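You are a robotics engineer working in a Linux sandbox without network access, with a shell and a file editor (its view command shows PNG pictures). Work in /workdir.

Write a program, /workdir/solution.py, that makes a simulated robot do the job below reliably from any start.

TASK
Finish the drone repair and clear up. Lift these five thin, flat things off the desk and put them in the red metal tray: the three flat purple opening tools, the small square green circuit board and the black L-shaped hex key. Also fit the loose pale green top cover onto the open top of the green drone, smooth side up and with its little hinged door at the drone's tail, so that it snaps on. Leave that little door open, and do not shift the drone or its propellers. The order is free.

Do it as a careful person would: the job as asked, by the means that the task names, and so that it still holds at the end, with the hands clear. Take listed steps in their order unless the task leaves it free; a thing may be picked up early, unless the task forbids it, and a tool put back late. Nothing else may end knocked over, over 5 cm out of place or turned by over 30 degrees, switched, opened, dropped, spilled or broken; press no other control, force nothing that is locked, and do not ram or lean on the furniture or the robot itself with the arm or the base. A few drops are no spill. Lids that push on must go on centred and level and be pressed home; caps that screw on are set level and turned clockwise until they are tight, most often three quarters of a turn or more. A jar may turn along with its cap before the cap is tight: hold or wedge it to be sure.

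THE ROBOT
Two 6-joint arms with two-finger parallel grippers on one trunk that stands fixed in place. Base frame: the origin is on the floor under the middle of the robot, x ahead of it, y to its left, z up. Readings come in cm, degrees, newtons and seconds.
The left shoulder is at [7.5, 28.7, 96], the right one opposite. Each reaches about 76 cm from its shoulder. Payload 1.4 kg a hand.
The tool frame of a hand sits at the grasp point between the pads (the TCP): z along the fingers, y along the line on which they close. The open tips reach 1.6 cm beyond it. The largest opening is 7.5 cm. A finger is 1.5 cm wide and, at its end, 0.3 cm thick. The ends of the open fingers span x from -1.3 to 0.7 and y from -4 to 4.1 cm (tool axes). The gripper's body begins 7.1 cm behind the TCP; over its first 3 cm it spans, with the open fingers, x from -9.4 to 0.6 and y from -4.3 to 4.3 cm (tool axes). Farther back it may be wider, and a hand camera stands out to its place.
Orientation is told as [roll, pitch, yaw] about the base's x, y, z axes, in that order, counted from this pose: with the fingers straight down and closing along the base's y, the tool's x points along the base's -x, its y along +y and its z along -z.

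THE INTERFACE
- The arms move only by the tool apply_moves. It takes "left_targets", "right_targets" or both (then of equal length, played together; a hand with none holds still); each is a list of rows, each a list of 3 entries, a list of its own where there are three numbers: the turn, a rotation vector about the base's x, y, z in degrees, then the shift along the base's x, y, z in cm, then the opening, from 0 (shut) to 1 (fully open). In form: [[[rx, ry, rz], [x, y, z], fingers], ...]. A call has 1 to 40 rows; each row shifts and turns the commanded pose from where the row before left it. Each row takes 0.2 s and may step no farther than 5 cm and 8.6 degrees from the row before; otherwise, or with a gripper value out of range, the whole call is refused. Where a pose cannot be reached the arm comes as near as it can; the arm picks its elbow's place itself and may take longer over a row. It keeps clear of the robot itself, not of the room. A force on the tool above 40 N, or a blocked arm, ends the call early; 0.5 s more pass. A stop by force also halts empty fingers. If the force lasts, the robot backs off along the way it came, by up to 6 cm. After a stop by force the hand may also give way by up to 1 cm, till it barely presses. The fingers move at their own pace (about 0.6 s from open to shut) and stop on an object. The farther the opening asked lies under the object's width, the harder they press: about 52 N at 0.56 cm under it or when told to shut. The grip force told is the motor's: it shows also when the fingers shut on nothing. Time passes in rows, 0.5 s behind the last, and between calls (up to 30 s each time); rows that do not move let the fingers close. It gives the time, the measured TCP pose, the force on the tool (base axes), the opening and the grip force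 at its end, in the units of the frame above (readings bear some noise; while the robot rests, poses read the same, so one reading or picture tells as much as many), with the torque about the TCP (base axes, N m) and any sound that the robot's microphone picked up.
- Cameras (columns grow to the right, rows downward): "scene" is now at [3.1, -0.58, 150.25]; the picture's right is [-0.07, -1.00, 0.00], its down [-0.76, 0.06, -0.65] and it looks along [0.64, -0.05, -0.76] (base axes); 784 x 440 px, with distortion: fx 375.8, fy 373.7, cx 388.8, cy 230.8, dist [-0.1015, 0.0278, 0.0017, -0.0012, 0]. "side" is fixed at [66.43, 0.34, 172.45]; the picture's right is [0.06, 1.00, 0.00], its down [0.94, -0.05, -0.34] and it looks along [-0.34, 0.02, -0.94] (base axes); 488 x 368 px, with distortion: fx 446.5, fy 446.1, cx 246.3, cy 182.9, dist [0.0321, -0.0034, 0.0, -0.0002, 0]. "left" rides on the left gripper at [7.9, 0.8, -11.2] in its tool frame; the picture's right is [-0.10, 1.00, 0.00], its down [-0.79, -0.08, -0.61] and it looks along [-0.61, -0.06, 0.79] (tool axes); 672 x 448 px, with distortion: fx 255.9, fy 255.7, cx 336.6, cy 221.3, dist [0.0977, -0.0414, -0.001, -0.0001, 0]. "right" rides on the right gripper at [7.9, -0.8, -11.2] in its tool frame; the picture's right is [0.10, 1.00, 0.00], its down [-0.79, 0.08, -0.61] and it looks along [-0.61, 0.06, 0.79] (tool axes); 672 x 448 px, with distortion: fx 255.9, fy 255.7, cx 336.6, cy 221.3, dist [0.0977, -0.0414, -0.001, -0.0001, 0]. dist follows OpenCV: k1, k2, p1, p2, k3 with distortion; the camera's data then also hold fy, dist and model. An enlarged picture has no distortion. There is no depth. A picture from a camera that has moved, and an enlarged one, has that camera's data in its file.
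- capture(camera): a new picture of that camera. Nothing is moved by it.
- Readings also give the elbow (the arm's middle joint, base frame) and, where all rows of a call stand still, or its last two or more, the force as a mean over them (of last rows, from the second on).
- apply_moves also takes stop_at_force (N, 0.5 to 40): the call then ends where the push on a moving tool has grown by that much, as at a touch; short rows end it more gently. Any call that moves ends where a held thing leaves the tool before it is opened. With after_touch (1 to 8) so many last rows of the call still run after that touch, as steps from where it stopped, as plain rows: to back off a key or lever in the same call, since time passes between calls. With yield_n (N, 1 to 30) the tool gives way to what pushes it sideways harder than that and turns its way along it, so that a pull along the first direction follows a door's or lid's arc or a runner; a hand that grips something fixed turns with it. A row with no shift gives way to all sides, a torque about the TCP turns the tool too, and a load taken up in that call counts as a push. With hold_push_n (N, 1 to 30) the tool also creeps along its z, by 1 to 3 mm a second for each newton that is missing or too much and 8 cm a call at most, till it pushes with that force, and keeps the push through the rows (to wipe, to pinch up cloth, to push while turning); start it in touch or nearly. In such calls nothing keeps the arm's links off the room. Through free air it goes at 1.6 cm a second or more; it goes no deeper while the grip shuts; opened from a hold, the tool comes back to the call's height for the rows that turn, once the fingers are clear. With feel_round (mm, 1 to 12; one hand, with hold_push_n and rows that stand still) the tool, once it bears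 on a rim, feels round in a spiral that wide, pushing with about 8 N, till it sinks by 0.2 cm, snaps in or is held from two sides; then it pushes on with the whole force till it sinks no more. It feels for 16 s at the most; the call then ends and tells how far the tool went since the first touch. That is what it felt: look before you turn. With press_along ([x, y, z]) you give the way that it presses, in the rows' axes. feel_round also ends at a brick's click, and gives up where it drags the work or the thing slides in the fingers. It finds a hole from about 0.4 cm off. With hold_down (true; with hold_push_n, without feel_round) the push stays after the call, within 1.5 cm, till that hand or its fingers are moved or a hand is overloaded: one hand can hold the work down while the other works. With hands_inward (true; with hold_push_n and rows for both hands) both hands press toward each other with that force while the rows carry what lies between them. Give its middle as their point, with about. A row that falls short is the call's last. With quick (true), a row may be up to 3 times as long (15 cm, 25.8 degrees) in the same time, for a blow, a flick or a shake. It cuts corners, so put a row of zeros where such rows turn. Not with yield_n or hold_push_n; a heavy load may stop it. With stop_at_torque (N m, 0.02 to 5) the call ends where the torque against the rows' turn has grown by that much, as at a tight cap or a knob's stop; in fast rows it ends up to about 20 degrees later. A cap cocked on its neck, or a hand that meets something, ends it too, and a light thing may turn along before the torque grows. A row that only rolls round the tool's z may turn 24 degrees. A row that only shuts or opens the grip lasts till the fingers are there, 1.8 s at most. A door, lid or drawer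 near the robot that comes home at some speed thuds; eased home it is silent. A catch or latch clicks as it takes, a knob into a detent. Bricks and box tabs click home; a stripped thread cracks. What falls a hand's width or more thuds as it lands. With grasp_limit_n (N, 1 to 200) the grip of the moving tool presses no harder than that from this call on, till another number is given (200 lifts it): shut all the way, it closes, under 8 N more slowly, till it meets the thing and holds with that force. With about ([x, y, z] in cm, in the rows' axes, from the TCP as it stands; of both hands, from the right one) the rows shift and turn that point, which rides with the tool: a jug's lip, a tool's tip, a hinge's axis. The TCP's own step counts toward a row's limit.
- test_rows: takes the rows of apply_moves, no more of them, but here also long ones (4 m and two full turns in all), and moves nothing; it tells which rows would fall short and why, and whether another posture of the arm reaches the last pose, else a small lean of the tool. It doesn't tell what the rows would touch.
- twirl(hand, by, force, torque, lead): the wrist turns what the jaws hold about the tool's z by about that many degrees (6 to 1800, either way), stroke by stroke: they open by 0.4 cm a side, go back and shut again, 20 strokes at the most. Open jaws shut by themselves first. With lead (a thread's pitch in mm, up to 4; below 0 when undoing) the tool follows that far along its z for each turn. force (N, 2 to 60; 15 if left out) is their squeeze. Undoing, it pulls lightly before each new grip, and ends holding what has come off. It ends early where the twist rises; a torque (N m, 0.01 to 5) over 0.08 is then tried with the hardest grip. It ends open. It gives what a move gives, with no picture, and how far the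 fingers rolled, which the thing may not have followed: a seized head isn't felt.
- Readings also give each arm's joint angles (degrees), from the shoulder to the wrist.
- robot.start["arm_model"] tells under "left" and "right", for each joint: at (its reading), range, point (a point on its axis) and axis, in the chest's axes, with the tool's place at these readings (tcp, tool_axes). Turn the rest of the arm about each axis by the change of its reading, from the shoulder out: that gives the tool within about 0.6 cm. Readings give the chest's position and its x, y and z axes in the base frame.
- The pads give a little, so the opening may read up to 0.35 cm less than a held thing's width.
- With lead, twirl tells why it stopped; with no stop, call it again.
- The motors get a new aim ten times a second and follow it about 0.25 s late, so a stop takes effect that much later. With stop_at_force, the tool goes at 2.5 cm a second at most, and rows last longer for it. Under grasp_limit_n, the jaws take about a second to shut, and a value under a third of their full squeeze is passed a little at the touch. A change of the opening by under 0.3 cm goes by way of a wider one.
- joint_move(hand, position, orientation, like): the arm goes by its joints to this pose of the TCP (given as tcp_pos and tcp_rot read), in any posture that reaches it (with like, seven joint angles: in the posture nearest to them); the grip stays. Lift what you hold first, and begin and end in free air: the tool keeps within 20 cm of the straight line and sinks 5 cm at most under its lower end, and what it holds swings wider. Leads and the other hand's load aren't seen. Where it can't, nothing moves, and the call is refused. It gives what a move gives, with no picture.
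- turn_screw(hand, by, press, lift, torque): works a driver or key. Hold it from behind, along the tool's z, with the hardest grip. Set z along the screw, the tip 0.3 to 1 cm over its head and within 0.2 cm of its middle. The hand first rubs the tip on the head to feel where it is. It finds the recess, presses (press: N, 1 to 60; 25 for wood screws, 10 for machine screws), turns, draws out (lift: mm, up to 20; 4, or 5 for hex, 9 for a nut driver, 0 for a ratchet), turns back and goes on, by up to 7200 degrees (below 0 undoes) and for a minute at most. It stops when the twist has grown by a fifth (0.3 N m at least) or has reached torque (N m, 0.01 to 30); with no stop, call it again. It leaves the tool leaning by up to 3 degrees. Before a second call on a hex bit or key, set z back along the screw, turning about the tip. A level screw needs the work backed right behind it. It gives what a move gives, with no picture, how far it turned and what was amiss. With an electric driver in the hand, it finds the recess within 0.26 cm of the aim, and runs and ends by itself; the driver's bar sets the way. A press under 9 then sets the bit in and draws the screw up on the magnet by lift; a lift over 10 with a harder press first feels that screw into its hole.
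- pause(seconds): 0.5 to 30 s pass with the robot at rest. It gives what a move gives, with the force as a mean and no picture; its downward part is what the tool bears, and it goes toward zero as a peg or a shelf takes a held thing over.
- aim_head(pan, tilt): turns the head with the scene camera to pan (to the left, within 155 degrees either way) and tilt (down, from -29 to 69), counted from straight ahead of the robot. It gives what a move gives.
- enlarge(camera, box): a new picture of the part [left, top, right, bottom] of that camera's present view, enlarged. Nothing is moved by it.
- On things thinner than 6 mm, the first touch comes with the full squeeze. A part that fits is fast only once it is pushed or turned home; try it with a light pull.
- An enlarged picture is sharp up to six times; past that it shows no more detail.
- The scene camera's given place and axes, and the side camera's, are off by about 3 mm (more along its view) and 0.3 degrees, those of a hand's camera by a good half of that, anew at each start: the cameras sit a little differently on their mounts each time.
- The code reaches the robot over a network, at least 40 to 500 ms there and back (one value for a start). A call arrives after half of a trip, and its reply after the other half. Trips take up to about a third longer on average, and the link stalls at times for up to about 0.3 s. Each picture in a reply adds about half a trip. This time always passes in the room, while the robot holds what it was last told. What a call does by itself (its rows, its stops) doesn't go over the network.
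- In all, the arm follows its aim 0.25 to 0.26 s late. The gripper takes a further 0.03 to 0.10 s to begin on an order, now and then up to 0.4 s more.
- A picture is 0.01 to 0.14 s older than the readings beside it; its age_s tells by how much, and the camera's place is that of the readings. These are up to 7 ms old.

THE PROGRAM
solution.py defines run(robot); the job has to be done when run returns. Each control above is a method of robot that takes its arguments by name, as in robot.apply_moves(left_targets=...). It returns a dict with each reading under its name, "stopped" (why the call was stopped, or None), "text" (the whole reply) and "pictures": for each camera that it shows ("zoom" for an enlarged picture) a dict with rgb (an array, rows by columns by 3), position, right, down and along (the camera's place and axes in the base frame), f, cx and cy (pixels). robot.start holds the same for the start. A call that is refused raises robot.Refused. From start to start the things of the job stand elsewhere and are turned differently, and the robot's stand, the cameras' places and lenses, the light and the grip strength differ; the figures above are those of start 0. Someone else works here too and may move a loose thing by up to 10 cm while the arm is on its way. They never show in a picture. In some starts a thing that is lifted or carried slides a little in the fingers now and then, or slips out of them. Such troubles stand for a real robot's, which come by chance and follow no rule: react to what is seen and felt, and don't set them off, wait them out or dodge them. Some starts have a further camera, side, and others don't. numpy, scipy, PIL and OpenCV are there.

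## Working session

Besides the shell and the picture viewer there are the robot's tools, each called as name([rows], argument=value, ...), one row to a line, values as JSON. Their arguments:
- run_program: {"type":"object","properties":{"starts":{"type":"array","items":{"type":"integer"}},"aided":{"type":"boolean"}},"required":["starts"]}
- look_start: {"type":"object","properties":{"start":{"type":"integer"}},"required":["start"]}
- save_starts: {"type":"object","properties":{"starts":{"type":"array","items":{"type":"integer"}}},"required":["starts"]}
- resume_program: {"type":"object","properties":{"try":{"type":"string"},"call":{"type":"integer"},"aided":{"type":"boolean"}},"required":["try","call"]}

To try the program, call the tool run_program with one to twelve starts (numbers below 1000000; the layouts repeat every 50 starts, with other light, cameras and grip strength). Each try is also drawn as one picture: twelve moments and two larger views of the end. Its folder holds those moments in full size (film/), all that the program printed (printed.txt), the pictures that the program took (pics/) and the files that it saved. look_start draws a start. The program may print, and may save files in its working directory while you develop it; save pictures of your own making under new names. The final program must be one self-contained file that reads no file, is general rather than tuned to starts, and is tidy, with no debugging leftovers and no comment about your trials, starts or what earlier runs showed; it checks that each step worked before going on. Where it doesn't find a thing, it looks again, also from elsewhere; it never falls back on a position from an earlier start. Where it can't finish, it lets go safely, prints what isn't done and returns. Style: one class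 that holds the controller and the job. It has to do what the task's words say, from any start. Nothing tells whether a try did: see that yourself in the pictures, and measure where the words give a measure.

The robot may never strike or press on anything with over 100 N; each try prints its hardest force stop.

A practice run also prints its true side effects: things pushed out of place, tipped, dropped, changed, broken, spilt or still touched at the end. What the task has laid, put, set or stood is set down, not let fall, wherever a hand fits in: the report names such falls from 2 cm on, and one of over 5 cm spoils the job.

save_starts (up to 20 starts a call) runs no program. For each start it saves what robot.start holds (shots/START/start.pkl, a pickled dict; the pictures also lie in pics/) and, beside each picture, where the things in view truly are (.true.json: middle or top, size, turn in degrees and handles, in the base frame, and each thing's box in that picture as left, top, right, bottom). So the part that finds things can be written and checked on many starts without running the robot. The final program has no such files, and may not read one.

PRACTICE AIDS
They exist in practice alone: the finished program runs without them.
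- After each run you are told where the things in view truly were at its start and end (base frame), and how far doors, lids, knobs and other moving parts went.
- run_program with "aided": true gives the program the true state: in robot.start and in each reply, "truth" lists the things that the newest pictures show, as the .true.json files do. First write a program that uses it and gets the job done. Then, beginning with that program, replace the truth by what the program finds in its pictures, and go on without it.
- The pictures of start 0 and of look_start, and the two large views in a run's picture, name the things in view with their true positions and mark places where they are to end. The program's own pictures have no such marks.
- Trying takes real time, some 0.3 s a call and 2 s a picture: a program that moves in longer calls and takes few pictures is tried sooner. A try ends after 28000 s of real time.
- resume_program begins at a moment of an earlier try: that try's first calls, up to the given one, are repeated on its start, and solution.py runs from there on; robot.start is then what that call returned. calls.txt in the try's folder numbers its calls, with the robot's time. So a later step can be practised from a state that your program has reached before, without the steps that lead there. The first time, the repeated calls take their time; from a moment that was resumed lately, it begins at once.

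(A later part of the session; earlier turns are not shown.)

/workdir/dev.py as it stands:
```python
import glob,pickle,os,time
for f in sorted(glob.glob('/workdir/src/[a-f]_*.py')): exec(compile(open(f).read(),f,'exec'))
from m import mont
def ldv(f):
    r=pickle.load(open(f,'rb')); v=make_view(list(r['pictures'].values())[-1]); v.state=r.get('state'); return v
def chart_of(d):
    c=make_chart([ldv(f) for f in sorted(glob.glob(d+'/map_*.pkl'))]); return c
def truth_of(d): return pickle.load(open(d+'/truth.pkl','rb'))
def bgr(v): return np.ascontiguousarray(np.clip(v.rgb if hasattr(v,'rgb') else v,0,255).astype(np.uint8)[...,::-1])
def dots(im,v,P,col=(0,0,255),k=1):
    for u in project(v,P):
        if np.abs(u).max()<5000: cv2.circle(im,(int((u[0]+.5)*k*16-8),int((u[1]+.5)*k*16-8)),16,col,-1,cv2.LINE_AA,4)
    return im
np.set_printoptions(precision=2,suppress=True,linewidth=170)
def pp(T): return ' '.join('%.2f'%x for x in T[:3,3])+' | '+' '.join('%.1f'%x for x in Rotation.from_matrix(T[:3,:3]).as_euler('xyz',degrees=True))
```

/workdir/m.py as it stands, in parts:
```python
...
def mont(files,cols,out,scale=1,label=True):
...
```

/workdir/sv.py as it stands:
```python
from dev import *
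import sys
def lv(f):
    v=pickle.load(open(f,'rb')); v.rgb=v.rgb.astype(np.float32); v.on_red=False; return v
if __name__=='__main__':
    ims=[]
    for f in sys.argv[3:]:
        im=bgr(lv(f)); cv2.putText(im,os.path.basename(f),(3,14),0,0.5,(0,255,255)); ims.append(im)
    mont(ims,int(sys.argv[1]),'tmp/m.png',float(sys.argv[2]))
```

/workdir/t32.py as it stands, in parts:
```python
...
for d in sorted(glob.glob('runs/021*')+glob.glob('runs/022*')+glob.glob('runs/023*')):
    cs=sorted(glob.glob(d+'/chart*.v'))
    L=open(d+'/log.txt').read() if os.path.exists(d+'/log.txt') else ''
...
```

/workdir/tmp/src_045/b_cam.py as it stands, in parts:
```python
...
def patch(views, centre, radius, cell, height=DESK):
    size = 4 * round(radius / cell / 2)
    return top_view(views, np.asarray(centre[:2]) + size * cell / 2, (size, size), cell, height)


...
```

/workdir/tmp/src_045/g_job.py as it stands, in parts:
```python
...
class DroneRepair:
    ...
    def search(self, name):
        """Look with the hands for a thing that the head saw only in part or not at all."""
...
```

```bash
cd /workdir && cat > t61.py <<'E'
# last chart of each try around drone and tray
from sv import *
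import sys,glob
ims=[]
for d in sorted(glob.glob(f'runs/{sys.argv[1]}_*'),key=lambda s:int(s.split('start')[1])):
    v=lv(sorted(glob.glob(d+'/chart*.v'),key=lambda s:int(s.split('chart')[1][:-2]))[-1]); v.hidden=None
    l=lv(sorted(glob.glob(d+'/l*.v'),key=lambda s:int(s.split('/l')[1][:-2]))[-1])
    c=(l.drone[:3,3]+l.tray[:3,3])/2
    p=patch([v],c+(0,2,0),19,0.075,77); im=bgr(p)[60:-60]; im=np.ascontiguousarray(im); cv2.putText(im,d.split('start')[1],(3,24),0,0.9,(0,255,255),2); ims.append(im)
mont(ims,3,'tmp/m.png',1.0)
E
python t61.py 046; grep -n "cover\|seated\|down\|EVENT\|SETB\|drone\|lifted" runs/046_start75/log.txt | cut -c1-170 | sed -n 3,140p | grep -v "spot\|touch\|shut\|hold\|stock" | awk '{$1=""; print}'
```

```text
 357 L40 drone 0.92 [46.45 14.20 74.96 | -0.1 -0.4 -171.9]
 357 L40 plan cover left SLIDE 47.42 31.86 75.00 h92 t-0 s0 by [-1.04 3.86 0. ]
 398 L44 drone 0.91 [46.46 14.19 74.95 | 0.1 -0.2 -171.7]
 398 L44 plan cover left 46.70 35.15 75.06 h94 t10 s-0 op7.2 cost 1.1/3.3 -> 47.17 13.95 78.33 h8 t7 s1
 448 L50 down False [ 0.02 -0.03 -0.05]
 449 L50 down False [ 0. -0.05 -0.04]
 450 L50 down False [ 0. -0.05 -0.07]
 452 L50 down False [ 0.06 0.02 -0.17]
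 459 L51 seated 0.58 False [-0.14 -0.16 -0.16 | -2.3 -0.1 0.7]
 469 L51 down False [-0.05 0.03 -0.04]
 470 L51 down False [-0.01 0.03 -0.24]
 471 L51 down False [-0.05 0.01 -0.51]
 472 L51 down False [-0.06 0.01 -0.56]
 473 L51 down False [ 0.06 0.06 -0. ]
 474 L51 down False [ 0.1 0.09 -0.03]
 475 L51 down False [ 0.11 0.1 -0.02]
 476 L51 down False [ 0.09 0.09 -0.03]
 477 L51 down False [ 0.12 0.09 -0.04]
 478 L51 down False [ 0.14 0.11 -0.05]
 480 L51 down False [ 0.14 0.12 -0.06]
 481 L51 down False [ 0.15 0.12 -0.07]
 484 L52 seated 0.71 False [-0.17 -0.09 -0.22 | -2.5 -0.6 0.8]
 497 L52 down False [ 0.11 -0.09 -0.09]
 498 L52 down False [ 0.05 0. -0.14]
 499 L52 down False [ 0.01 -0.02 -0.12]
 500 L52 down False [-0.14 0.02 -0.16]
 502 L52 down False [ 0. 0.1 -0.08]
 502 L52 down False [ 0.03 0.08 -0.08]
 504 L52 down False [ 0.05 0.06 -0.1 ]
 505 L52 down False [ 0.09 0.03 -0.09]
 506 L52 down False [ 0.1 0.05 -0.11]
 507 L52 down False [ 0.12 0.04 -0.13]
 508 L52 down False [ 0.14 0.05 -0.12]
 509 L52 down False [ 0.14 0.05 -0.13]
 513 L53 seated 0.56 False [-0.15 -0.12 -0.13 | -0.8 0.3 0.2]
 513 L53 SETBACK the cover has not snapped on
 541 L55 seated 0.56 False [-0.08 -0.09 0.22 | -1.1 -2.6 0.9]
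 541 L55 plan cover left 47.51 14.05 77.95 h7 t15 s4 op7.2 cost 2.3/3.2 -> 46.68 35.27 75.15 h95 t20 s0
 562 L59 lifted 0.29 0.91
 591 L62 drone 0.86 [46.48 14.15 74.90 | 0.3 -0.1 -171.6]
 591 L62 plan cover left 46.68 35.18 75.06 h95 t10 s0 op7.2 cost 2.1/4.3 -> 47.19 13.92 78.21 h8 t8 s1
 643 L68 down False [-0. -0.01 -0.01]
 644 L68 down False [-0.02 -0.07 -0.04]
 645 L68 down False [-0. -0.03 -0.08]
 646 L68 down False [ 0. -0.01 -0.08]
 653 L69 seated 0.54 False [-0.12 -0.16 -0.03 | -0.9 0.5 -0.3]
 666 L69 down False [ 0.01 -0.01 -0.13]
 667 L69 down False [-0.05 -0.04 -0.29]
 668 L69 down False [-0.02 0.03 -0.53]
 669 L69 down False [-0.01 0.05 -0.54]
 670 L69 down False [ 0.02 0.03 -0.01]
 671 L69 down False [ 0.06 0.04 -0.02]
 672 L69 down False [ 0.08 0.05 -0.02]
 674 L69 down False [ 0.09 0.06 -0.03]
 675 L69 down False [ 0.1 0.06 -0.03]
 676 L69 down False [ 0.1 0.08 -0.03]
 677 L69 down False [ 0.09 0.09 -0.04]
 678 L69 down False [ 0.1 0.08 -0.05]
 682 L70 seated 0.56 False [-0.12 -0.09 -0.13 | -1.8 0.3 -0.3]
 694 L70 down False [-0.09 0.01 0.01]
 695 L70 down False [-0.11 0.02 0.01]
 696 L70 down False [-0.22 0.1 0. ]
 697 L70 down False [-0.23 0.13 -0.05]
 698 L70 down False [ 0. -0. 0.]
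 700 L70 down False [ 0.02 0.01 -0.03]
 700 L70 down False [ 0.05 0.01 -0.04]
 702 L70 down False [ 0.09 0.02 -0.05]
 703 L70 down False [ 0.08 0.01 -0.07]
 704 L70 down False [ 0.08 -0. -0.09]
 705 L70 down False [ 0.08 0.02 -0.09]
 706 L70 down False [ 0.1 0.03 -0.1 ]
 710 L71 seated 0.73 False [-0.07 0.05 0.07 | -0.7 -4.3 -0.6]
 710 L71 SETBACK the cover has not snapped on
 737 L73 seated 0.57 False [-0.14 0.12 -0.42 | -1.1 1.0 -0.1]
 737 L73 plan cover left 47.33 13.89 77.83 h7 t4 s4 op7.2 cost 3.8/4.7 -> 46.83 35.32 75.06 h94 t10 s-0
 760 L77 lifted 0.24 1.00
 789 L80 drone 0.89 [46.39 14.18 74.95 | -0.6 -0.5 -171.4]
 789 L80 plan cover left 46.86 34.99 75.00 h94 t-0 s0 op7.2 cost 2.0/5.7 -> 46.80 13.86 78.22 h8 t-3 s2
 839 L86 down False [ 0.01 0.02 -0.02]
 840 L86 down False [-0. 0.02 -0.03]
 841 L86 down False [-0.01 0.03 -0.04]
 842 L86 down False [-0.04 0.03 -0.06]
 849 L87 seated 0.72 False [0.17 0.03 0.06 | 0.0 1.0 0.0]
 860 L87 down False [0.01 0.04 0.01]
 861 L87 down False [-0.02 0.06 0.01]
 862 L87 down False [-0.18 0.16 -0.1 ]
 864 L87 down False [-0.21 0.19 -0.12]
 865 L87 down False [-0.11 0.02 -0.03]
 866 L87 down False [-0.15 0.03 -0.08]
 867 L87 down False [-0.27 0.04 -0.14]
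 868 L87 down False [-0.29 0.04 -0.25]
 869 L87 EVENT snap None 46.32 13.97 79.48 h-22 t1 s0
 869 L87 down True [-0.3 -0.01 -0.34]
 872 L88 seated 0.68 True [0.16 0.06 -0.21 | -1.8 -0.0 -0.0]
```

View /workdir/tmp/m.png

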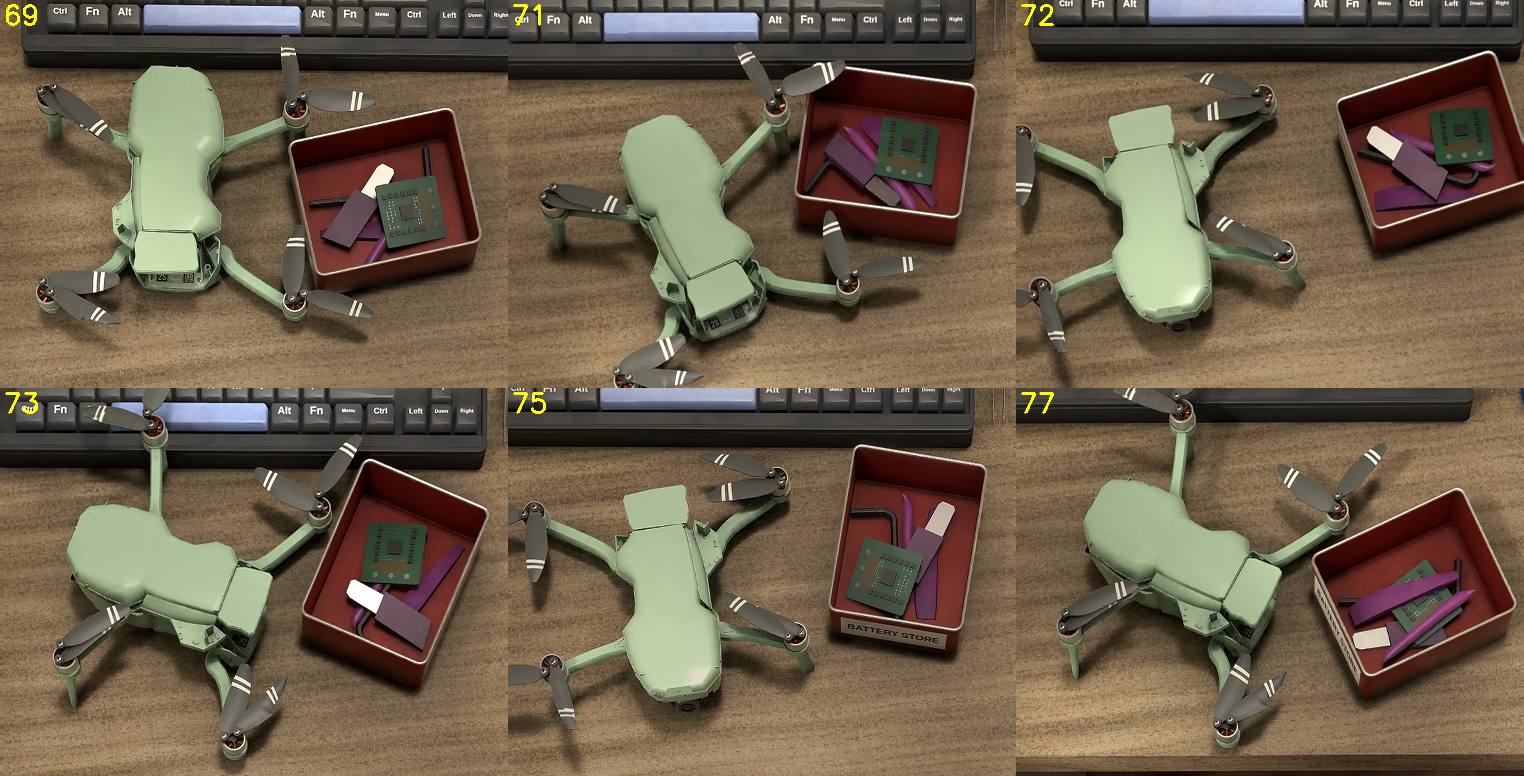

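```bash
cd /workdir && cat > t62.py <<'E'
import re,glob,numpy as np
rows=[]
for d in sorted(glob.glob('runs/0[34]*_start*')):
    try: L=open(d+'/log.txt').read().splitlines()
    except: continue
    if int(d[5:8])<33: continue
    yaw=None; first=None; n=0; tilt=None; dr=None
    for l in L:
        m=re.search(r' drone \S+ \[(\S+) (\S+) (\S+) \| (\S+) (\S+) (\S+)\]',l)
        if m and 'stock' not in l: dr=list(map(float,m.groups())); yaw=dr[5]
        m=re.search(r'plan cover .*-> .* h(\S+) t(\S+)',l)
        if m: tilt=m.groups()
        m=re.search(r'seated (\S+) (\w+) \[(\S+) (\S+) (\S+) \| (\S+) (\S+) (\S+)\]',l)
        if m:
            n+=1; o=[float(x) for x in m.groups()[2:]]
            if first is None: first=(m.group(2),o)
            if m.group(2)=='True': rows.append((yaw,d[5:],n,first,o,dr,tilt)); break
for r in sorted(rows,key=lambda r:r[0] or 0):
    print('%5.0f %-13s n%d first %-5s %5.2f %5.2f | snapped %5.2f %5.2f yaw %4.1f | dz %.2f r%.1f p%.1f'%(r[0],r[1],r[2],r[3][0],*r[3][1][:2],*r[4][:2],r[4][5],r[5][2]-75,r[5][3],r[5][4]),r[6])
E
python t62.py
```

```text
 -178 038_start20   n2 first False  0.11 -0.00 | snapped  0.13 -0.02 yaw -0.1 | dz 0.02 r-0.3 p-0.1 ('2', '-2')
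 -172 038_start36   n7 first False -0.00  0.16 | snapped  0.03  0.09 yaw -0.1 | dz -0.09 r-0.3 p-0.5 ('8', '7')
 -172 033_start25   n1 first True  -0.12 -0.03 | snapped -0.12 -0.03 yaw -0.4 | dz -0.06 r-0.0 p-0.3 ('8', '7')
 -171 046_start75   n10 first False -0.14 -0.16 | snapped  0.16  0.06 yaw -0.0 | dz -0.05 r-0.6 p-0.5 ('8', '-3')
 -170 046_start72   n1 first True  -0.02  0.16 | snapped -0.02  0.16 yaw  0.0 | dz -0.08 r0.2 p-0.2 ('10', '-3')
 -170 033_start22   n2 first False  0.16  0.06 | snapped  0.18  0.06 yaw -0.6 | dz 0.01 r-0.2 p-0.3 ('10', '-3')
 -158 039_start57   n10 first False -0.18  0.04 | snapped  0.05 -0.11 yaw -0.9 | dz 0.19 r-0.5 p-0.3 ('22', '-3')
 -136 034_start39   n1 first True   0.04  0.06 | snapped  0.04  0.06 yaw  0.0 | dz -0.11 r-0.3 p-0.3 ('44', '-3')
 -136 036_start39   n2 first False  0.03  0.03 | snapped  0.09 -0.01 yaw  0.4 | dz -0.14 r0.2 p-0.2 ('44', '-3')
 -135 045_start64   n1 first True  -0.01  0.11 | snapped -0.01  0.11 yaw  0.1 | dz -0.10 r-0.1 p-0.5 ('44', '-3')
 -122 041_start56   n1 first True   0.07  0.04 | snapped  0.07  0.04 yaw -0.4 | dz -0.08 r-0.7 p-0.1 ('58', '7')
 -114 040_start15   n1 first True   0.13  0.01 | snapped  0.13  0.01 yaw -0.0 | dz -0.04 r-0.5 p0.0 ('66', '-2')
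 -113 045_start65   n1 first True   0.05 -0.00 | snapped  0.05 -0.00 yaw -0.3 | dz 0.03 r-0.4 p0.1 ('67', '-2')
 -106 044_start58   n1 first True   0.26 -0.16 | snapped  0.26 -0.16 yaw  0.3 | dz 0.03 r-0.2 p-0.4 ('74', '-3')
 -102 036_start33   n2 first False  0.08 -0.03 | snapped  0.11 -0.00 yaw  0.8 | dz 0.05 r-0.5 p0.0 ('78', '-2')
  -98 045_start63   n1 first True   0.01 -0.00 | snapped  0.01 -0.00 yaw  0.3 | dz 0.10 r-0.1 p0.1 ('82', '-2')
  -92 038_start34   n1 first True   0.13  0.09 | snapped  0.13  0.09 yaw -0.0 | dz -0.17 r0.0 p-0.4 ('88', '-3')
  -90 038_start35   n1 first True   0.09  0.10 | snapped  0.09  0.10 yaw  0.4 | dz -0.02 r-0.3 p0.1 ('90', '-3')
  -83 039_start67   n2 first False -0.12  0.05 | snapped -0.07  0.05 yaw  0.2 | dz -0.14 r-0.4 p0.1 ('-82', '32')
  -80 038_start38   n1 first True  -0.09  0.06 | snapped -0.09  0.06 yaw  0.3 | dz 0.00 r-0.1 p-0.1 ('100', '-2')
  -80 039_start38   n1 first True  -0.02  0.07 | snapped -0.02  0.07 yaw -0.2 | dz -0.01 r-0.0 p-0.0 ('100', '-2')
  -75 040_start9    n2 first False  0.06  0.04 | snapped  0.09  0.02 yaw  0.3 | dz 0.02 r-0.3 p0.2 ('-74', '32')
  -74 044_start59   n2 first False  0.06  0.05 | snapped  0.10  0.01 yaw -0.1 | dz 0.05 r-0.4 p0.2 ('-73', '32')
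  -59 045_start66   n2 first False -0.02  0.10 | snapped -0.00  0.13 yaw -0.3 | dz 0.14 r-0.5 p0.6 ('-58', '32')
  -21 036_start30   n2 first False  0.02 -0.03 | snapped  0.07 -0.03 yaw  0.2 | dz -0.02 r-0.2 p0.1 ('-21', '32')
  -14 033_start26   n2 first False -0.05 -0.21 | snapped -0.04 -0.20 yaw  0.1 | dz 0.06 r-1.0 p-0.3 ('-13', '33')
  -14 038_start37   n2 first False -0.09 -0.05 | snapped -0.05 -0.06 yaw  0.2 | dz -0.21 r-0.9 p0.0 ('-13', '32')
  -14 041_start53   n2 first False -0.03 -0.09 | snapped -0.03 -0.10 yaw -0.4 | dz -0.09 r-1.2 p-0.1 ('-12', '32')
  -14 044_start76   n2 first False  0.08 -0.04 | snapped  0.10 -0.01 yaw  0.5 | dz 0.03 r-0.7 p-0.1 ('-13', '32')
  -14 044_start103  n2 first False -0.05  0.02 | snapped -0.03  0.02 yaw -0.4 | dz -0.02 r-1.4 p0.3 ('-12', '32')
  -13 034_start26   n2 first False  0.04 -0.02 | snapped  0.09 -0.02 yaw  0.1 | dz 0.06 r-0.9 p0.0 ('-12', '32')
  -10 033_start28   n2 first False  0.05 -0.04 | snapped  0.10 -0.04 yaw  0.0 | dz 0.02 r-0.4 p0.1 ('-9', '32')
  -10 034_start28   n2 first False  0.02 -0.06 | snapped  0.05 -0.07 yaw -0.3 | dz 0.02 r-0.3 p0.1 ('-9', '32')
   -8 045_start61   n1 first True   0.17 -0.08 | snapped  0.17 -0.08 yaw -0.1 | dz -0.13 r-0.0 p0.2 ('-7', '32')
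   -8 041_start50   n2 first False -0.02  0.11 | snapped -0.00  0.09 yaw -0.4 | dz -0.16 r-0.3 p0.2 ('-7', '32')
   -6 034_start32   n2 first False  0.06 -0.03 | snapped  0.09 -0.04 yaw  0.1 | dz 0.07 r-0.8 p-0.1 ('-5', '32')
   -4 044_start102  n2 first False  0.01 -0.02 | snapped  0.05 -0.02 yaw -0.7 | dz -0.03 r-0.3 p0.1 ('-3', '32')
   -4 041_start52   n1 first True   0.09 -0.08 | snapped  0.09 -0.08 yaw  0.5 | dz -0.14 r-0.6 p0.1 ('-3', '32')
   -2 046_start69   n2 first False  0.08 -0.03 | snapped  0.09 -0.05 yaw -0.2 | dz 0.23 r0.1 p0.4 ('-1', '32')
    3 036_start29   n2 first False  0.17 -0.08 | snapped  0.23 -0.12 yaw  0.2 | dz 0.16 r0.3 p0.2 ('3', '32')
    3 036_start31   n1 first True   0.25 -0.06 | snapped  0.25 -0.06 yaw  0.1 | dz -0.11 r-0.8 p0.2 ('4', '32')
   10 041_start54   n2 first False -0.01 -0.20 | snapped  0.04 -0.22 yaw  0.1 | dz -0.24 r0.3 p0.6 ('11', '32')
   21 039_start74   n2 first False -0.15 -0.10 | snapped  0.05 -0.02 yaw  0.2 | dz -0.16 r0.2 p0.2 ('21', '32')
   23 046_start71   n2 first False -0.02 -0.26 | snapped  0.13 -0.08 yaw  0.1 | dz -0.15 r0.1 p0.1 ('24', '32')
   62 034_start27   n1 first True   0.07  0.15 | snapped  0.07  0.15 yaw -3.4 | dz -0.17 r0.1 p0.6 ('-118', '-2')
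   63 046_start77   n2 first False  0.12 -0.15 | snapped  0.19 -0.08 yaw -1.3 | dz -0.20 r0.2 p0.5 ('-118', '-2')
   69 033_start23   n1 first True   0.01 -0.09 | snapped  0.01 -0.09 yaw -0.3 | dz -0.13 r0.2 p0.4 ('-111', '-2')
   69 046_start73   n1 first True   0.16 -0.08 | snapped  0.16 -0.08 yaw -0.3 | dz 0.04 r0.2 p0.2 ('-111', '-2')
   81 041_start55   n1 first True   0.18 -0.09 | snapped  0.18 -0.09 yaw -0.0 | dz 0.02 r0.2 p0.5 ('-99', '-2')
   82 040_start5    n5 first False -0.16 -0.11 | snapped  0.01 -0.04 yaw  0.6 | dz -0.11 r0.2 p0.8 ('-98', '-2')
   95 045_start68   n1 first True   0.27 -0.11 | snapped  0.27 -0.11 yaw  0.2 | dz -0.13 r0.6 p0.3 ('-86', '-2')
  100 044_start60   n2 first False  0.14 -0.13 | snapped  0.18 -0.16 yaw -1.4 | dz -0.24 r0.3 p0.6 ('-80', '-2')
  100 040_start10   n2 first False  0.29 -0.14 | snapped  0.14 -0.10 yaw -1.0 | dz -0.08 r0.4 p0.1 ('-80', '-2')
  168 039_start51   n1 first True   0.10 -0.06 | snapped  0.10 -0.06 yaw -0.8 | dz 0.01 r1.1 p-0.3 ('-13', '-2')
```

```bash
cd /workdir && cat src/c_shapes.py src/d_things.py
```

```text
# ---------------------------------------------------------------- shapes
# The drone and its cover are described with x toward the nose, y to the left and z above the desk.

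DRONE_RIM = [
    [(-6.01, -3.26, 2.7), (-4.48, -3.34, 2.8), (-3.47, -2.32, 3.11), (0.42, -2.35, 3.12)],
    [(2.9, -3.14, 3.36), (4.14, -2.99, 3.51), (5.37, -2.84, 3.51), (6.05, -2.47, 3.5), (6.71, -1.8, 3.55),
     (6.81, -1.14, 3.54), (6.9, 1.0, 3.55), (6.67, 1.94, 3.58), (6.04, 2.64, 3.57), (5.47, 2.96, 3.57),
     (4.18, 3.16, 3.48), (2.93, 3.33, 3.33)],
    [(0.39, 2.6, 3.11), (-1.37, 2.31, 3.11), (-3.38, 2.27, 3.11), (-4.44, 3.33, 2.83), (-5.78, 3.24, 2.74)],
    [(-5.46, 1.92, 3.29), (-5.51, -1.78, 3.31)]]
DRONE_ARMS = [[(2.1, 3.3, 3.1), (4.2, 8.4, 3.5)], [(2.1, -3.3, 3.1), (4.2, -8.4, 3.5)],
              [(-4.7, 3.9, 1.6), (-8.4, 8.8, 1.7)], [(-4.5, -3.9, 1.6), (-8.2, -8.9, 1.7)]]
DRONE_MOTORS = [[(4.35, 8.8, 4.7), (4.4, 9.0, 0.3)], [(4.35, -8.8, 4.7), (4.4, -9.0, 0.3)],
                [(-8.57, 8.95, 2.6), (-8.57, 8.95, 1.7)], [(-8.32, -9.17, 2.6), (-8.32, -9.17, 1.7)]]
DRONE_BLADES = [[(4.5, 9.2, 5.1), (1.5, 4.8, 5.0)], [(4.7, 8.3, 5.3), (1.1, 4.1, 5.2)],
                [(4.3, -8.6, 5.2), (9.3, -8.0, 5.1)], [(4.9, -9.3, 5.2), (4.8, -14.5, 5.1)],
                [(-8.0, 9.2, 3.1), (-7.6, 3.7, 3.0)], [(-8.7, 8.6, 3.1), (-10.7, 3.9, 3.1)],
                [(-8.4, -9.0, 3.1), (-3.0, -9.6, 3.0)], [(-8.0, -9.9, 3.1), (-9.2, -15.0, 3.0)]]
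COVER_EDGE = [
    [(-5.79, -2.05, 0.48), (-4.85, -3.42, 0.1), (-3.74, -3.44, 0.1), (-2.53, -2.34, 0.27), (-1.32, -2.34, 0.21),
     (-0.33, -2.53, 0.2), (0.76, -3.56, 0.14), (2.56, -3.47, 0.06), (4.2, -3.06, 0.12), (5.79, -2.19, 0.25),
     (6.26, -1.0, 0.33), (6.24, 0.69, 0.4), (6.05, 2.3, 0.42), (4.97, 3.15, 0.4), (2.6, 3.48, 0.37),
     (0.8, 3.5, 0.42), (-0.18, 2.54, 0.37)],
    [(-0.01, 3.17, 0.45), (-2.43, 3.23, 0.48), (-3.74, 4.51, 0.49), (-5.25, 4.4, 0.46)]]
COVER_DOOR = [[(-6.01, 2.38, 1.48), (-6.59, 2.55, 1.53), (-8.41, 2.51, 1.67), (-8.65, 2.35, 1.62),
               (-8.49, -1.6, 1.54), (-8.36, -2.11, 1.45), (-6.57, -1.91, 1.38), (-6.13, -1.82, 1.36)]]
COVER_FROM_TAIL = [                           # its silhouette as seen from low behind
    [(-5.75, -2.14, 0.47), (-4.84, -3.45, 0.1), (-3.29, -3.22, 0.6), (-1.47, -2.28, 0.63), (-0.47, -2.48, 0.3),
     (0.83, -3.59, 0.14), (3.17, -3.28, 0.38), (4.96, -2.66, 0.59), (5.73, -1.42, 1.04), (6.28, 1.61, 0.97),
     (5.66, 2.91, 0.74), (4.06, 3.24, 0.52), (2.38, 3.48, 0.37), (0.9, 3.54, 0.42), (0.28, 3.08, 0.44)],
    [(-0.15, 3.16, 0.44), (-2.3, 3.24, 0.44), (-3.51, 4.53, 0.53), (-5.15, 4.45, 0.43)],
    [(-7.66, 2.53, 1.53), (-8.24, 2.62, 1.59), (-8.59, 2.3, 1.33), (-8.62, 0.15, 1.29), (-8.45, -1.89, 1.24),
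     (-8.12, -2.08, 1.51), (-6.69, -1.93, 1.4)]]
TRAY_HALF = np.array([6.15, 4.94])            # to the middle of the rim
TRAY_HEIGHT = 3.35
TRAY_FLOOR = 0.2
TRAY_RIM = [[(a * x, a * y, TRAY_HEIGHT) for x, y in side] for a in (1, -1)
            for side in (((TRAY_HALF[0], -4), (TRAY_HALF[0], 4)), ((5.2, TRAY_HALF[1]), (-5.2, TRAY_HALF[1])))]


def trace(lines, step=0.25):
    """Points along polylines, and the direction of the line at each."""
    points, directions = [], []
    for line in lines:
        line = np.array(line, float)
        for start, span in zip(line, np.diff(line, axis=0)):
            length = np.linalg.norm(span)
            count = max(1, round(length / step))
            points += [start + span * (i + 0.5) / count for i in range(count)]
            directions += [span / length] * count
    return np.array(points), np.array(directions)


def slab(xs, ys, zs, step=0.5):
    """Points that fill a box."""
    axes = [np.linspace(low, high, 1 + int(np.ceil((high - low) / step))) for low, high in (xs, ys, zs)]
    return np.stack(np.meshgrid(*axes, indexing="ij"), -1).reshape(-1, 3)


def colours(rgb, on_red=False):
    """Masks of the colours that matter, in a picture balanced to the wood. The tray dims them."""
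    r, g, b = np.moveaxis(np.log(cv2.GaussianBlur(rgb, (0, 0), 1.0).clip(0) + 5), -1, 0)
    dark = (np.maximum(r, g) < 4.0) & (g - r > -0.4)
    thin = cv2.morphologyEx(b - r, cv2.MORPH_TOPHAT, np.ones((11, 11), np.uint8))
    return {"steel": (thin > 0.1) & (g < 4.5) & (g - r > -0.7) & (b - g < 0.1),
            "pale": (g - r > 0.02) & (g - r < 0.24) & (b - g < -0.1) & (g > 4.0),
            "green": (g - r > -0.03) & (b - g < -0.02) & (on_red | (g > 3.5)),
            "purple": (r - g > 0.13) & (b - g > 0.1 * (r - g)) & (r > (3.2 if on_red else 3.5)),
            "red": (g - r < -0.55) & (b - g < 0.08) & (r > 3.4),
            "blue": (b - r > 0.3) & (g > r),
            "wood": (np.abs(g - r + 0.2) < 0.1) & (np.abs(b - g + 0.3) < 0.12) & (r > 4.2),
            "grey": dark | (np.abs(g - r) < 0.17) & (np.abs(b - g) < 0.19),
            "dark": dark}


def greenness(rgb):
    return rgb[..., 1] - 0.82 * rgb[..., 0]


def whiteness(rgb):
    return 0.5 * np.ascontiguousarray(rgb[..., 2])


def best_match(top, layers, yaws, radius):
    """The flat pose at which points agree best with colour masks; layers are (colour, points, weight)."""
    height = top.pose[2, 3] - top.lens[0, 0] * top.cell
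    half = int(radius / top.cell)
    best = (-np.inf, None)
    for yaw in yaws:
        kernels = {colour: np.zeros((2 * half + 1, 2 * half + 1), np.float32) for colour, _, _ in layers}
        for colour, points, weight in layers:
            cells = np.round(half - (points @ euler("z", yaw).T)[:, :2] / top.cell).astype(int)
            np.add.at(kernels[colour], (cells[:, 0], cells[:, 1]), weight / len(cells))
        score = sum(cv2.filter2D(top.masks[colour], -1, kernel, borderType=cv2.BORDER_CONSTANT)
                    for colour, kernel in kernels.items())
        _, value, _, pixel = cv2.minMaxLoc(score)
        if value > best[0]:
            best = (value, flat_pose(*to_world(top, [pixel], height)[0, :2], yaw))
    return best


def colour_masks(view, centre, radius, height, shrink=3):
    """Soft colour masks of a part of the desk as seen from above, in cells of shrink mm."""
    fine = patch([view], centre, radius, 0.1, DESK + height)
    seen = cv2.erode(np.uint8(fine.seen), np.ones((3, 3), np.uint8)) > 0
    masks = {colour: cv2.GaussianBlur((mask & seen).astype(np.float32), (0, 0), 0.55 * shrink + 0.3)
             for colour, mask in dict(colours(fine.rgb, view.on_red), seen=seen).items()}
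    return SimpleNamespace(lens=fine.lens / [[shrink], [shrink], [1]], dist=fine.dist, pose=fine.pose, cell=0.1 * shrink,
                           masks={colour: mask[::shrink, ::shrink].copy() for colour, mask in masks.items()})


def better(*fits):
    """Of pairs of a pose and its score, the best."""
    return max(fits, key=lambda fit: fit[1])


def find_line(view, image, points, directions, reach, ridge):
    """Where a ridge or a falling edge crosses each point's normal: pixel, normal in 1/cm, strength."""
    pixels = project(view, points)
    along = project(view, points + 0.05 * directions) - pixels
    along /= np.linalg.norm(along, axis=1, keepdims=True) + 1e-9
    normal = np.c_[-along[:, 1], along[:, 0]]
    scale = view.lens[0, 0] / apply(inverse(view.pose), points)[:, 2:]
    steps = np.arange(-reach - 0.1, reach + 0.105, 0.01)
    across = pixels[:, None] + (normal * scale)[:, None] * steps[:, None]
    profile = np.mean([sample(image, across + (side * along * scale)[:, None]) for side in (-0.06, 0, 0.06)], 0)
    if ridge:
        response = -40 * gaussian_filter1d(profile, 4, order=2, mode="nearest")
    else:
        response = -7.5 * gaussian_filter1d(profile, 3, order=1, mode="nearest")
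    response = np.nan_to_num(response)[:, 10:-10]
    peak, strength = response.argmax(1), response.max(1)
    strength[(peak == 0) | (peak == response.shape[1] - 1) | np.isnan(profile).any(1)] = 0
    return pixels + normal * scale * steps[10:-10][peak, None], normal / scale, strength


def fit_lines(views, lines, feature, ridge, guess, stiffness, reaches=(0.5, 0.3, 0.15, 0.1), all_round=True):
    """Fit the pose of polylines to the views. Also gives the share of them that the pictures bear out."""
    model, model_directions = trace(lines)
    images = [feature(view.rgb) if view.hidden is None else np.where(view.hidden, np.float32("nan"), feature(view.rgb))
              for view in views]
    step = np.zeros(6)
    for reach in reaches:
        now = nudged(guess, step)
        points, directions = apply(now, model), model_directions @ now[:3, :3].T
        found, expected = [], 0
        for view, image in zip(views, images):
            pixels, normals, strength = find_line(view, image, points, directions, reach, ridge)
            sight = view.pose[:3, 3] - points
            facing = np.sum(np.cross(directions, now[:3, 2]) * sight, 1) / np.linalg.norm(sight, axis=1)
            shown = (all_round | (facing > -0.35)) & ~np.isnan(sample(image, project(view, points)))
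            use = shown & (strength > 3)
            found.append((view, model[use], pixels[use], normals[use]))
            expected += shown.sum()

        def misses(trial):
            moved = nudged(guess, trial)
            return np.concatenate([np.sum((project(view, apply(moved, part)) - pixels) * normals, 1)
                                   for view, part, pixels, normals in found])

        def cost(trial):
            soft = max(0.025, reach / 5)
            miss = misses(trial) / soft
            return np.r_[soft * np.sign(miss) * np.sqrt(np.log1p(miss ** 2)), trial * stiffness]

        step = least_squares(cost, step, max_nfev=15).x
    return nudged(guess, step), np.sum(np.abs(misses(step)) < 0.06) / max(expected, 40)


ON_DESK = np.array([0.01, 0.01, 2, 0.3, 0.3, 0.002])       # stiffness of a fit, per cm and per degree
NEARLY_LEVEL = np.array([0.01, 0.01, 0.1, 0.02, 0.02, 0.002])
ANY_SLANT = np.array([0.01, 0.01, 0.01, 0.002, 0.002, 0.002])


def fit_drone(views, guess, stiffness=ON_DESK, **more):
    return fit_lines(views, DRONE_RIM, greenness, True, guess, stiffness, **more)


def fit_cover(views, guess, stiffness=ON_DESK, **more):
    ahead, side, up = apply(inverse(guess), views[0].pose[:3, 3])
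    from_tail = -ahead > max(1.3 * up, 3 * abs(side))
    lines = COVER_FROM_TAIL if from_tail else COVER_EDGE + COVER_DOOR
    return fit_lines(views, lines, greenness, False, guess, stiffness, all_round=from_tail, **more)


def find_drone(view, centre, radius):
    top = colour_masks(view, centre, radius, 3.0)
    inside = slab((-4.5, 5.5), (-1.5, 1.5), (0, 0))
    beside = np.r_[slab((-2.5, 0), (4.5, 7), (0, 0)), slab((-2.5, 0), (-7, -4.5), (0, 0)), slab((9, 10), (-3, 3), (0, 0))]
    layers = [("pale", trace(DRONE_RIM + DRONE_ARMS)[0], 1), ("pale", np.r_[inside, beside], -1),
              ("dark", inside, 0.4)]
    guess = best_match(top, layers, range(0, 360, 4), 13)[1]
    return better(*[fit_drone([view], guess @ flat_pose(0, 0, yaw, 0)) for yaw in (0, -3, 3, 180)])


def arms_shown(view, drone):
    """The share of the drone's arms in view that are seen where its pose puts them."""
    pixels = project(view, apply(drone, trace(DRONE_ARMS, 0.1)[0]))
    pale = sample(np.where(view.hidden, np.float32("nan"), np.float32(colours(view.rgb)["green"])), pixels)
    return np.nansum(pale) / max(np.isfinite(pale).sum(), 30)


def cover_layers():
    points, directions = trace(COVER_EDGE + COVER_DOOR)
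    outward = np.cross(directions, (0, 0, 1))
    return [("pale", np.r_[points - 0.4 * outward, slab((-7, 5), (-1.5, 1.5), (1, 1))], 1),
            ("pale", points + 0.6 * outward, -1)]


def fit_fallen_cover(views, guess):
    """Fit the cover at whatever slant it lies: first by its colour, then by its edge."""
    layers, masks = cover_layers(), []
    for view in views:
        blur = 0.3 * view.lens[0, 0] / np.linalg.norm((view.pose - guess)[:3, 3])
        masks.append(cv2.GaussianBlur(np.where(view.hidden, np.float32(0.5), colours(view.rgb)["pale"]), (0, 0), blur))

    def placed(step):
        return guess @ nudged(np.eye(4), step * (1, 1, 1, 10, 10, 10))

    def misfit(step):
        return -sum(weight * np.nan_to_num(sample(mask, project(view, apply(placed(step), points))), nan=0.5).mean()
                    for view, mask in zip(views, masks) for _, points, weight in layers)

    steps = [minimize(misfit, np.r_[0, 0, 0, slant, 0], method="Powell", options={"xtol": 0.05, "ftol": 0.003}).x
             for slant in ((0, 0), (0, 2.5), (0, -2.5), (2.5, 0), (-2.5, 0))]
    return better(*[fit_lines(views, COVER_EDGE + COVER_DOOR, greenness, False, placed(step), ANY_SLANT, all_round=False)
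                    for step in [np.zeros(6)] + steps])


def find_cover(view, centre, radius, height=0.0, fit=fit_cover):
    top = colour_masks(view, centre, radius, height + 0.5)
    score, guess = best_match(top, cover_layers(), range(0, 360, 5), 11)
    found, share = fit([view], raised(guess, height))
    return found, share * (score > 0.5)


def fit_tray(view, guess):
    return fit_lines([view], TRAY_RIM, whiteness, True, guess, ON_DESK, (0.9, 0.5, 0.2, 0.1))


def find_tray(view, centre, radius):
    top = colour_masks(view, centre, radius, TRAY_HEIGHT)
    rim = trace(TRAY_RIM)[0]
    layers = [("red", np.r_[rim * 0.88, slab((-5, 5), (-4, 4), (0, 0), 1.0)], 1), ("red", rim, -0.6),
              ("red", rim * 1.6, -0.3)]
    score, guess = best_match(top, layers, range(0, 180, 4), 13)
    found, share = fit_tray(view, guess)
    if share < 0.8:                                        # shadows along its walls can pass for the rim
        found, share = better(*[fit_tray(view, pose((x, y, 0)) @ guess) for x in (-2.4, -1.2, 0, 1.2, 2.4) for y in (-1.2, 0, 1.2)])
    return found, share * (score > 0.3)


# ---------------------------------------------------------------- the flat things
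# Each has a colour, the outline of that colour, any further part, how skewed a pinch it bears,
# places to pinch it (x, y, the direction square to the pinch, the width there) and places to slide it by.

def flat_thing(colour, height, outline, pinches, touches, skew=0, blade=(), rolls=False, sure=0.75):
    corners = np.array(outline, np.float32)
    grid = slab((-6, 6), (-4, 4), (0, 0), 0.1)
    depth = np.array([cv2.pointPolygonTest(corners, (float(x), float(y)), True) for x, y, _ in grid])
    steel = slab(*blade, (0, 0), 0.3) if blade else np.zeros((0, 3))
    return SimpleNamespace(colour=colour, height=height, pinches=pinches, touches=touches, skew=skew, blade=steel, rolls=rolls, sure=sure,
                           inside=grid[(depth > 0.04) & (depth < 0.55)][::3], around=grid[np.abs(depth + 0.35) < 0.1][::3],
                           body=np.r_[trace([np.c_[np.r_[corners, corners[:1]], np.zeros(len(corners) + 1)]], 0.5)[0],
                                      np.c_[corners, np.zeros(len(corners))], grid[depth > 0.6][::53], steel[::2]])


THINGS = {
    "hex key": flat_thing("steel", 0.5, [(4.75, 3.35), (4.25, 3.35), (4.25, 0.7), (3.8, 0.25), (-4.75, 0.25), (-4.75, -0.25),
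                                   (4.05, -0.25), (4.75, 0.45)],
                          [(1.0, 0, 0, 0.5), (-0.4, 0, 0, 0.5), (2.0, 0, 0, 0.5)], [(1.0, 0), (-1.5, 0), (2.5, 0)], skew=9, sure=0.66),
    "wedge": flat_thing("purple", 0.4, [(4.25, 0.27), (-1.8, 0.82), (-3.0, 0.75), (-4.27, 0.43), (-4.15, -1.02), (4.3, -0.27)],
                        [(-2.5, 0, 0, 1.65), (-2.0, 0, 0, 1.65), (-2.9, -0.05, 0, 1.65)], [(-2.0, 0), (0, 0), (2.0, 0)], skew=3),
    "pry tool": flat_thing("purple", 0.4, [(4.35, 0), (3.7, 0.38), (-3.7, 0.38), (-4.35, 0), (-3.7, -0.38), (3.7, -0.38)],
                           [(0, 0, 0, 0.75), (1.3, 0, 0, 0.75), (-1.3, 0, 0, 0.75)], [(0, 0)], rolls=True),
    "case opener": flat_thing("purple", 0.4, [(3.2, 1.07), (-0.85, 1.07), (-0.85, -1.07), (3.55, -1.07)],
                              [(0.6, 0, 0, 2.15), (1.6, 0, 0, 2.15)], [(0.6, 0), (2.0, 0)], skew=3, blade=((-3.6, -1.0), (-0.6, 0.6))),
    "board": flat_thing("green", 0.3, [(2.4, 2.2), (-2.4, 2.2), (-2.4, -2.2), (2.4, -2.2)],
                        [(0, 0, 0, 4.4), (0, 0, 90, 4.8)], [(0, 0)]),
}
THINGS["cover"] = SimpleNamespace(colour="pale", sure=0.55, height=1.3, skew=0, pinches=[(-1.52, 0.4, 0, 5.4)], touches=[(-1.5, 0.4)], rolls=False,
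                                  body=np.r_[trace(COVER_EDGE + COVER_DOOR, 0.5)[0], slab((-6, 5), (-1.5, 1.5), (1, 1), 0.8)])
OVER = pose(turn=np.diag([1.0, -1.0, -1.0]))               # turns a flat thing on its back


def on_desk(place):
    return place[2, 3] < DESK + 0.6 and abs(place[2, 2]) > 0.993


def laid_flat(place, height):
    return flat_pose(*place[:2, 3], yaw_of(place), height) @ (OVER if place[2, 2] < 0 else np.eye(4))


def thing_layers(name):
    thing = THINGS[name]
    layers = [(thing.colour, thing.inside, 1.0), (thing.colour, thing.around, -1.0)]
    if len(thing.blade):
        return [(colour, points, 0.85 * weight) for colour, points, weight in layers] + [("grey", thing.blade, 0.15)]
    if name == "hex key":                                  # its short arm tells it from tweezers and cables
        return [(colour, points[part], 0.5 * weight) for colour, points, weight in layers
                for part in (points[:, 1] > 0.8, points[:, 1] <= 0.8)]
    return layers


def fit_thing(name, view, guess, visible=0.3):
    """Refine the pose of a thing. Also gives how well it matches (1 at best), if such a share is visible."""
    if name == "cover":
        return fit_cover([view], guess, NEARLY_LEVEL)
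    height = guess[2, 3] - DESK + 0.3
    top, layers = colour_masks(view, guess[:3, 3], 8, height, 1), thing_layers(name)

    def placed(step):
        return nudged(guess, np.r_[step[:2], 0, 0, 0, 10 * step[2]])

    def misfit(step):
        total = weights = 0
        for colour, points, weight in layers:
            pixels = project(top, apply(raised(placed(step), 0.3), points))
            total += weight * np.nan_to_num(sample(top.masks[colour], pixels)).mean()
            weights += abs(weight) * np.nan_to_num(sample(top.masks["seen"], pixels)).mean() / 2
        return -total / max(weights, visible) + 0.01 * np.sum(step ** 2)

    fit = minimize(misfit, np.zeros(3), method="Nelder-Mead",
                   options={"initial_simplex": np.r_[np.zeros((1, 3)), 0.25 * np.eye(3)], "xatol": 0.01})
    return placed(fit.x), -fit.fun


def find_thing(name, view, centre, radius, height=0.0):
    """Search for a thing; a flat one may lie either way up."""
    if name == "cover":
        return find_cover(view, centre, radius, height)
    top = colour_masks(view, centre, radius, height + 0.3, 2)
    symmetric = name in ("board", "pry tool")
    fits = []
    for side in (np.eye(4),) if symmetric else (np.eye(4), OVER):
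        layers = [(colour, apply(side, points), weight) for colour, points, weight in thing_layers(name)]
        guess = best_match(top, layers, range(0, 180 if symmetric else 360, 6), 6.5)[1]
        fits.append(fit_thing(name, view, raised(guess, height) @ side, 0.8))
    return better(*fits)
```

```bash
cd /workdir && awk 'length>120 {print FILENAME":"FNR": "length}' src/*.py | tr '\n' ' '; python -m pyflakes --version; cat ed.py
```

```text
src/c_shapes.py:109: 121 src/c_shapes.py:190: 122 src/c_shapes.py:227: 121 src/c_shapes.py:250: 132 src/d_things.py:11: 138 src/d_things.py:12: 123 src/d_things.py:18: 125 src/d_things.py:20: 135 src/d_things.py:21: 127 src/d_things.py:22: 129 src/d_things.py:23: 122 src/d_things.py:26: 135 src/d_things.py:30: 147 src/d_things.py:31: 126 src/f_plan.py:76: 121 src/f_plan.py:176: 122 src/f_plan.py:201: 126 src/f_plan.py:233: 128 src/g_job.py:69: 123 src/g_job.py:388: 121 src/g_job.py:397: 127 src/g_job.py:419: 129 src/g_job.py:534: 122 src/g_job.py:596: 121 src/g_job.py:633: 122 src/g_job.py:686: 125 def sub(f,a,b):
    f='/workdir/src/'+[x for x in __import__('os').listdir('/workdir/src') if x.startswith(f+'_')][0]
    s=open(f).read(); assert s.count(a)==1,(f,a,s.count(a)); open(f,'w').write(s.replace(a,b))
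python3.13: No module named pyflakes
```

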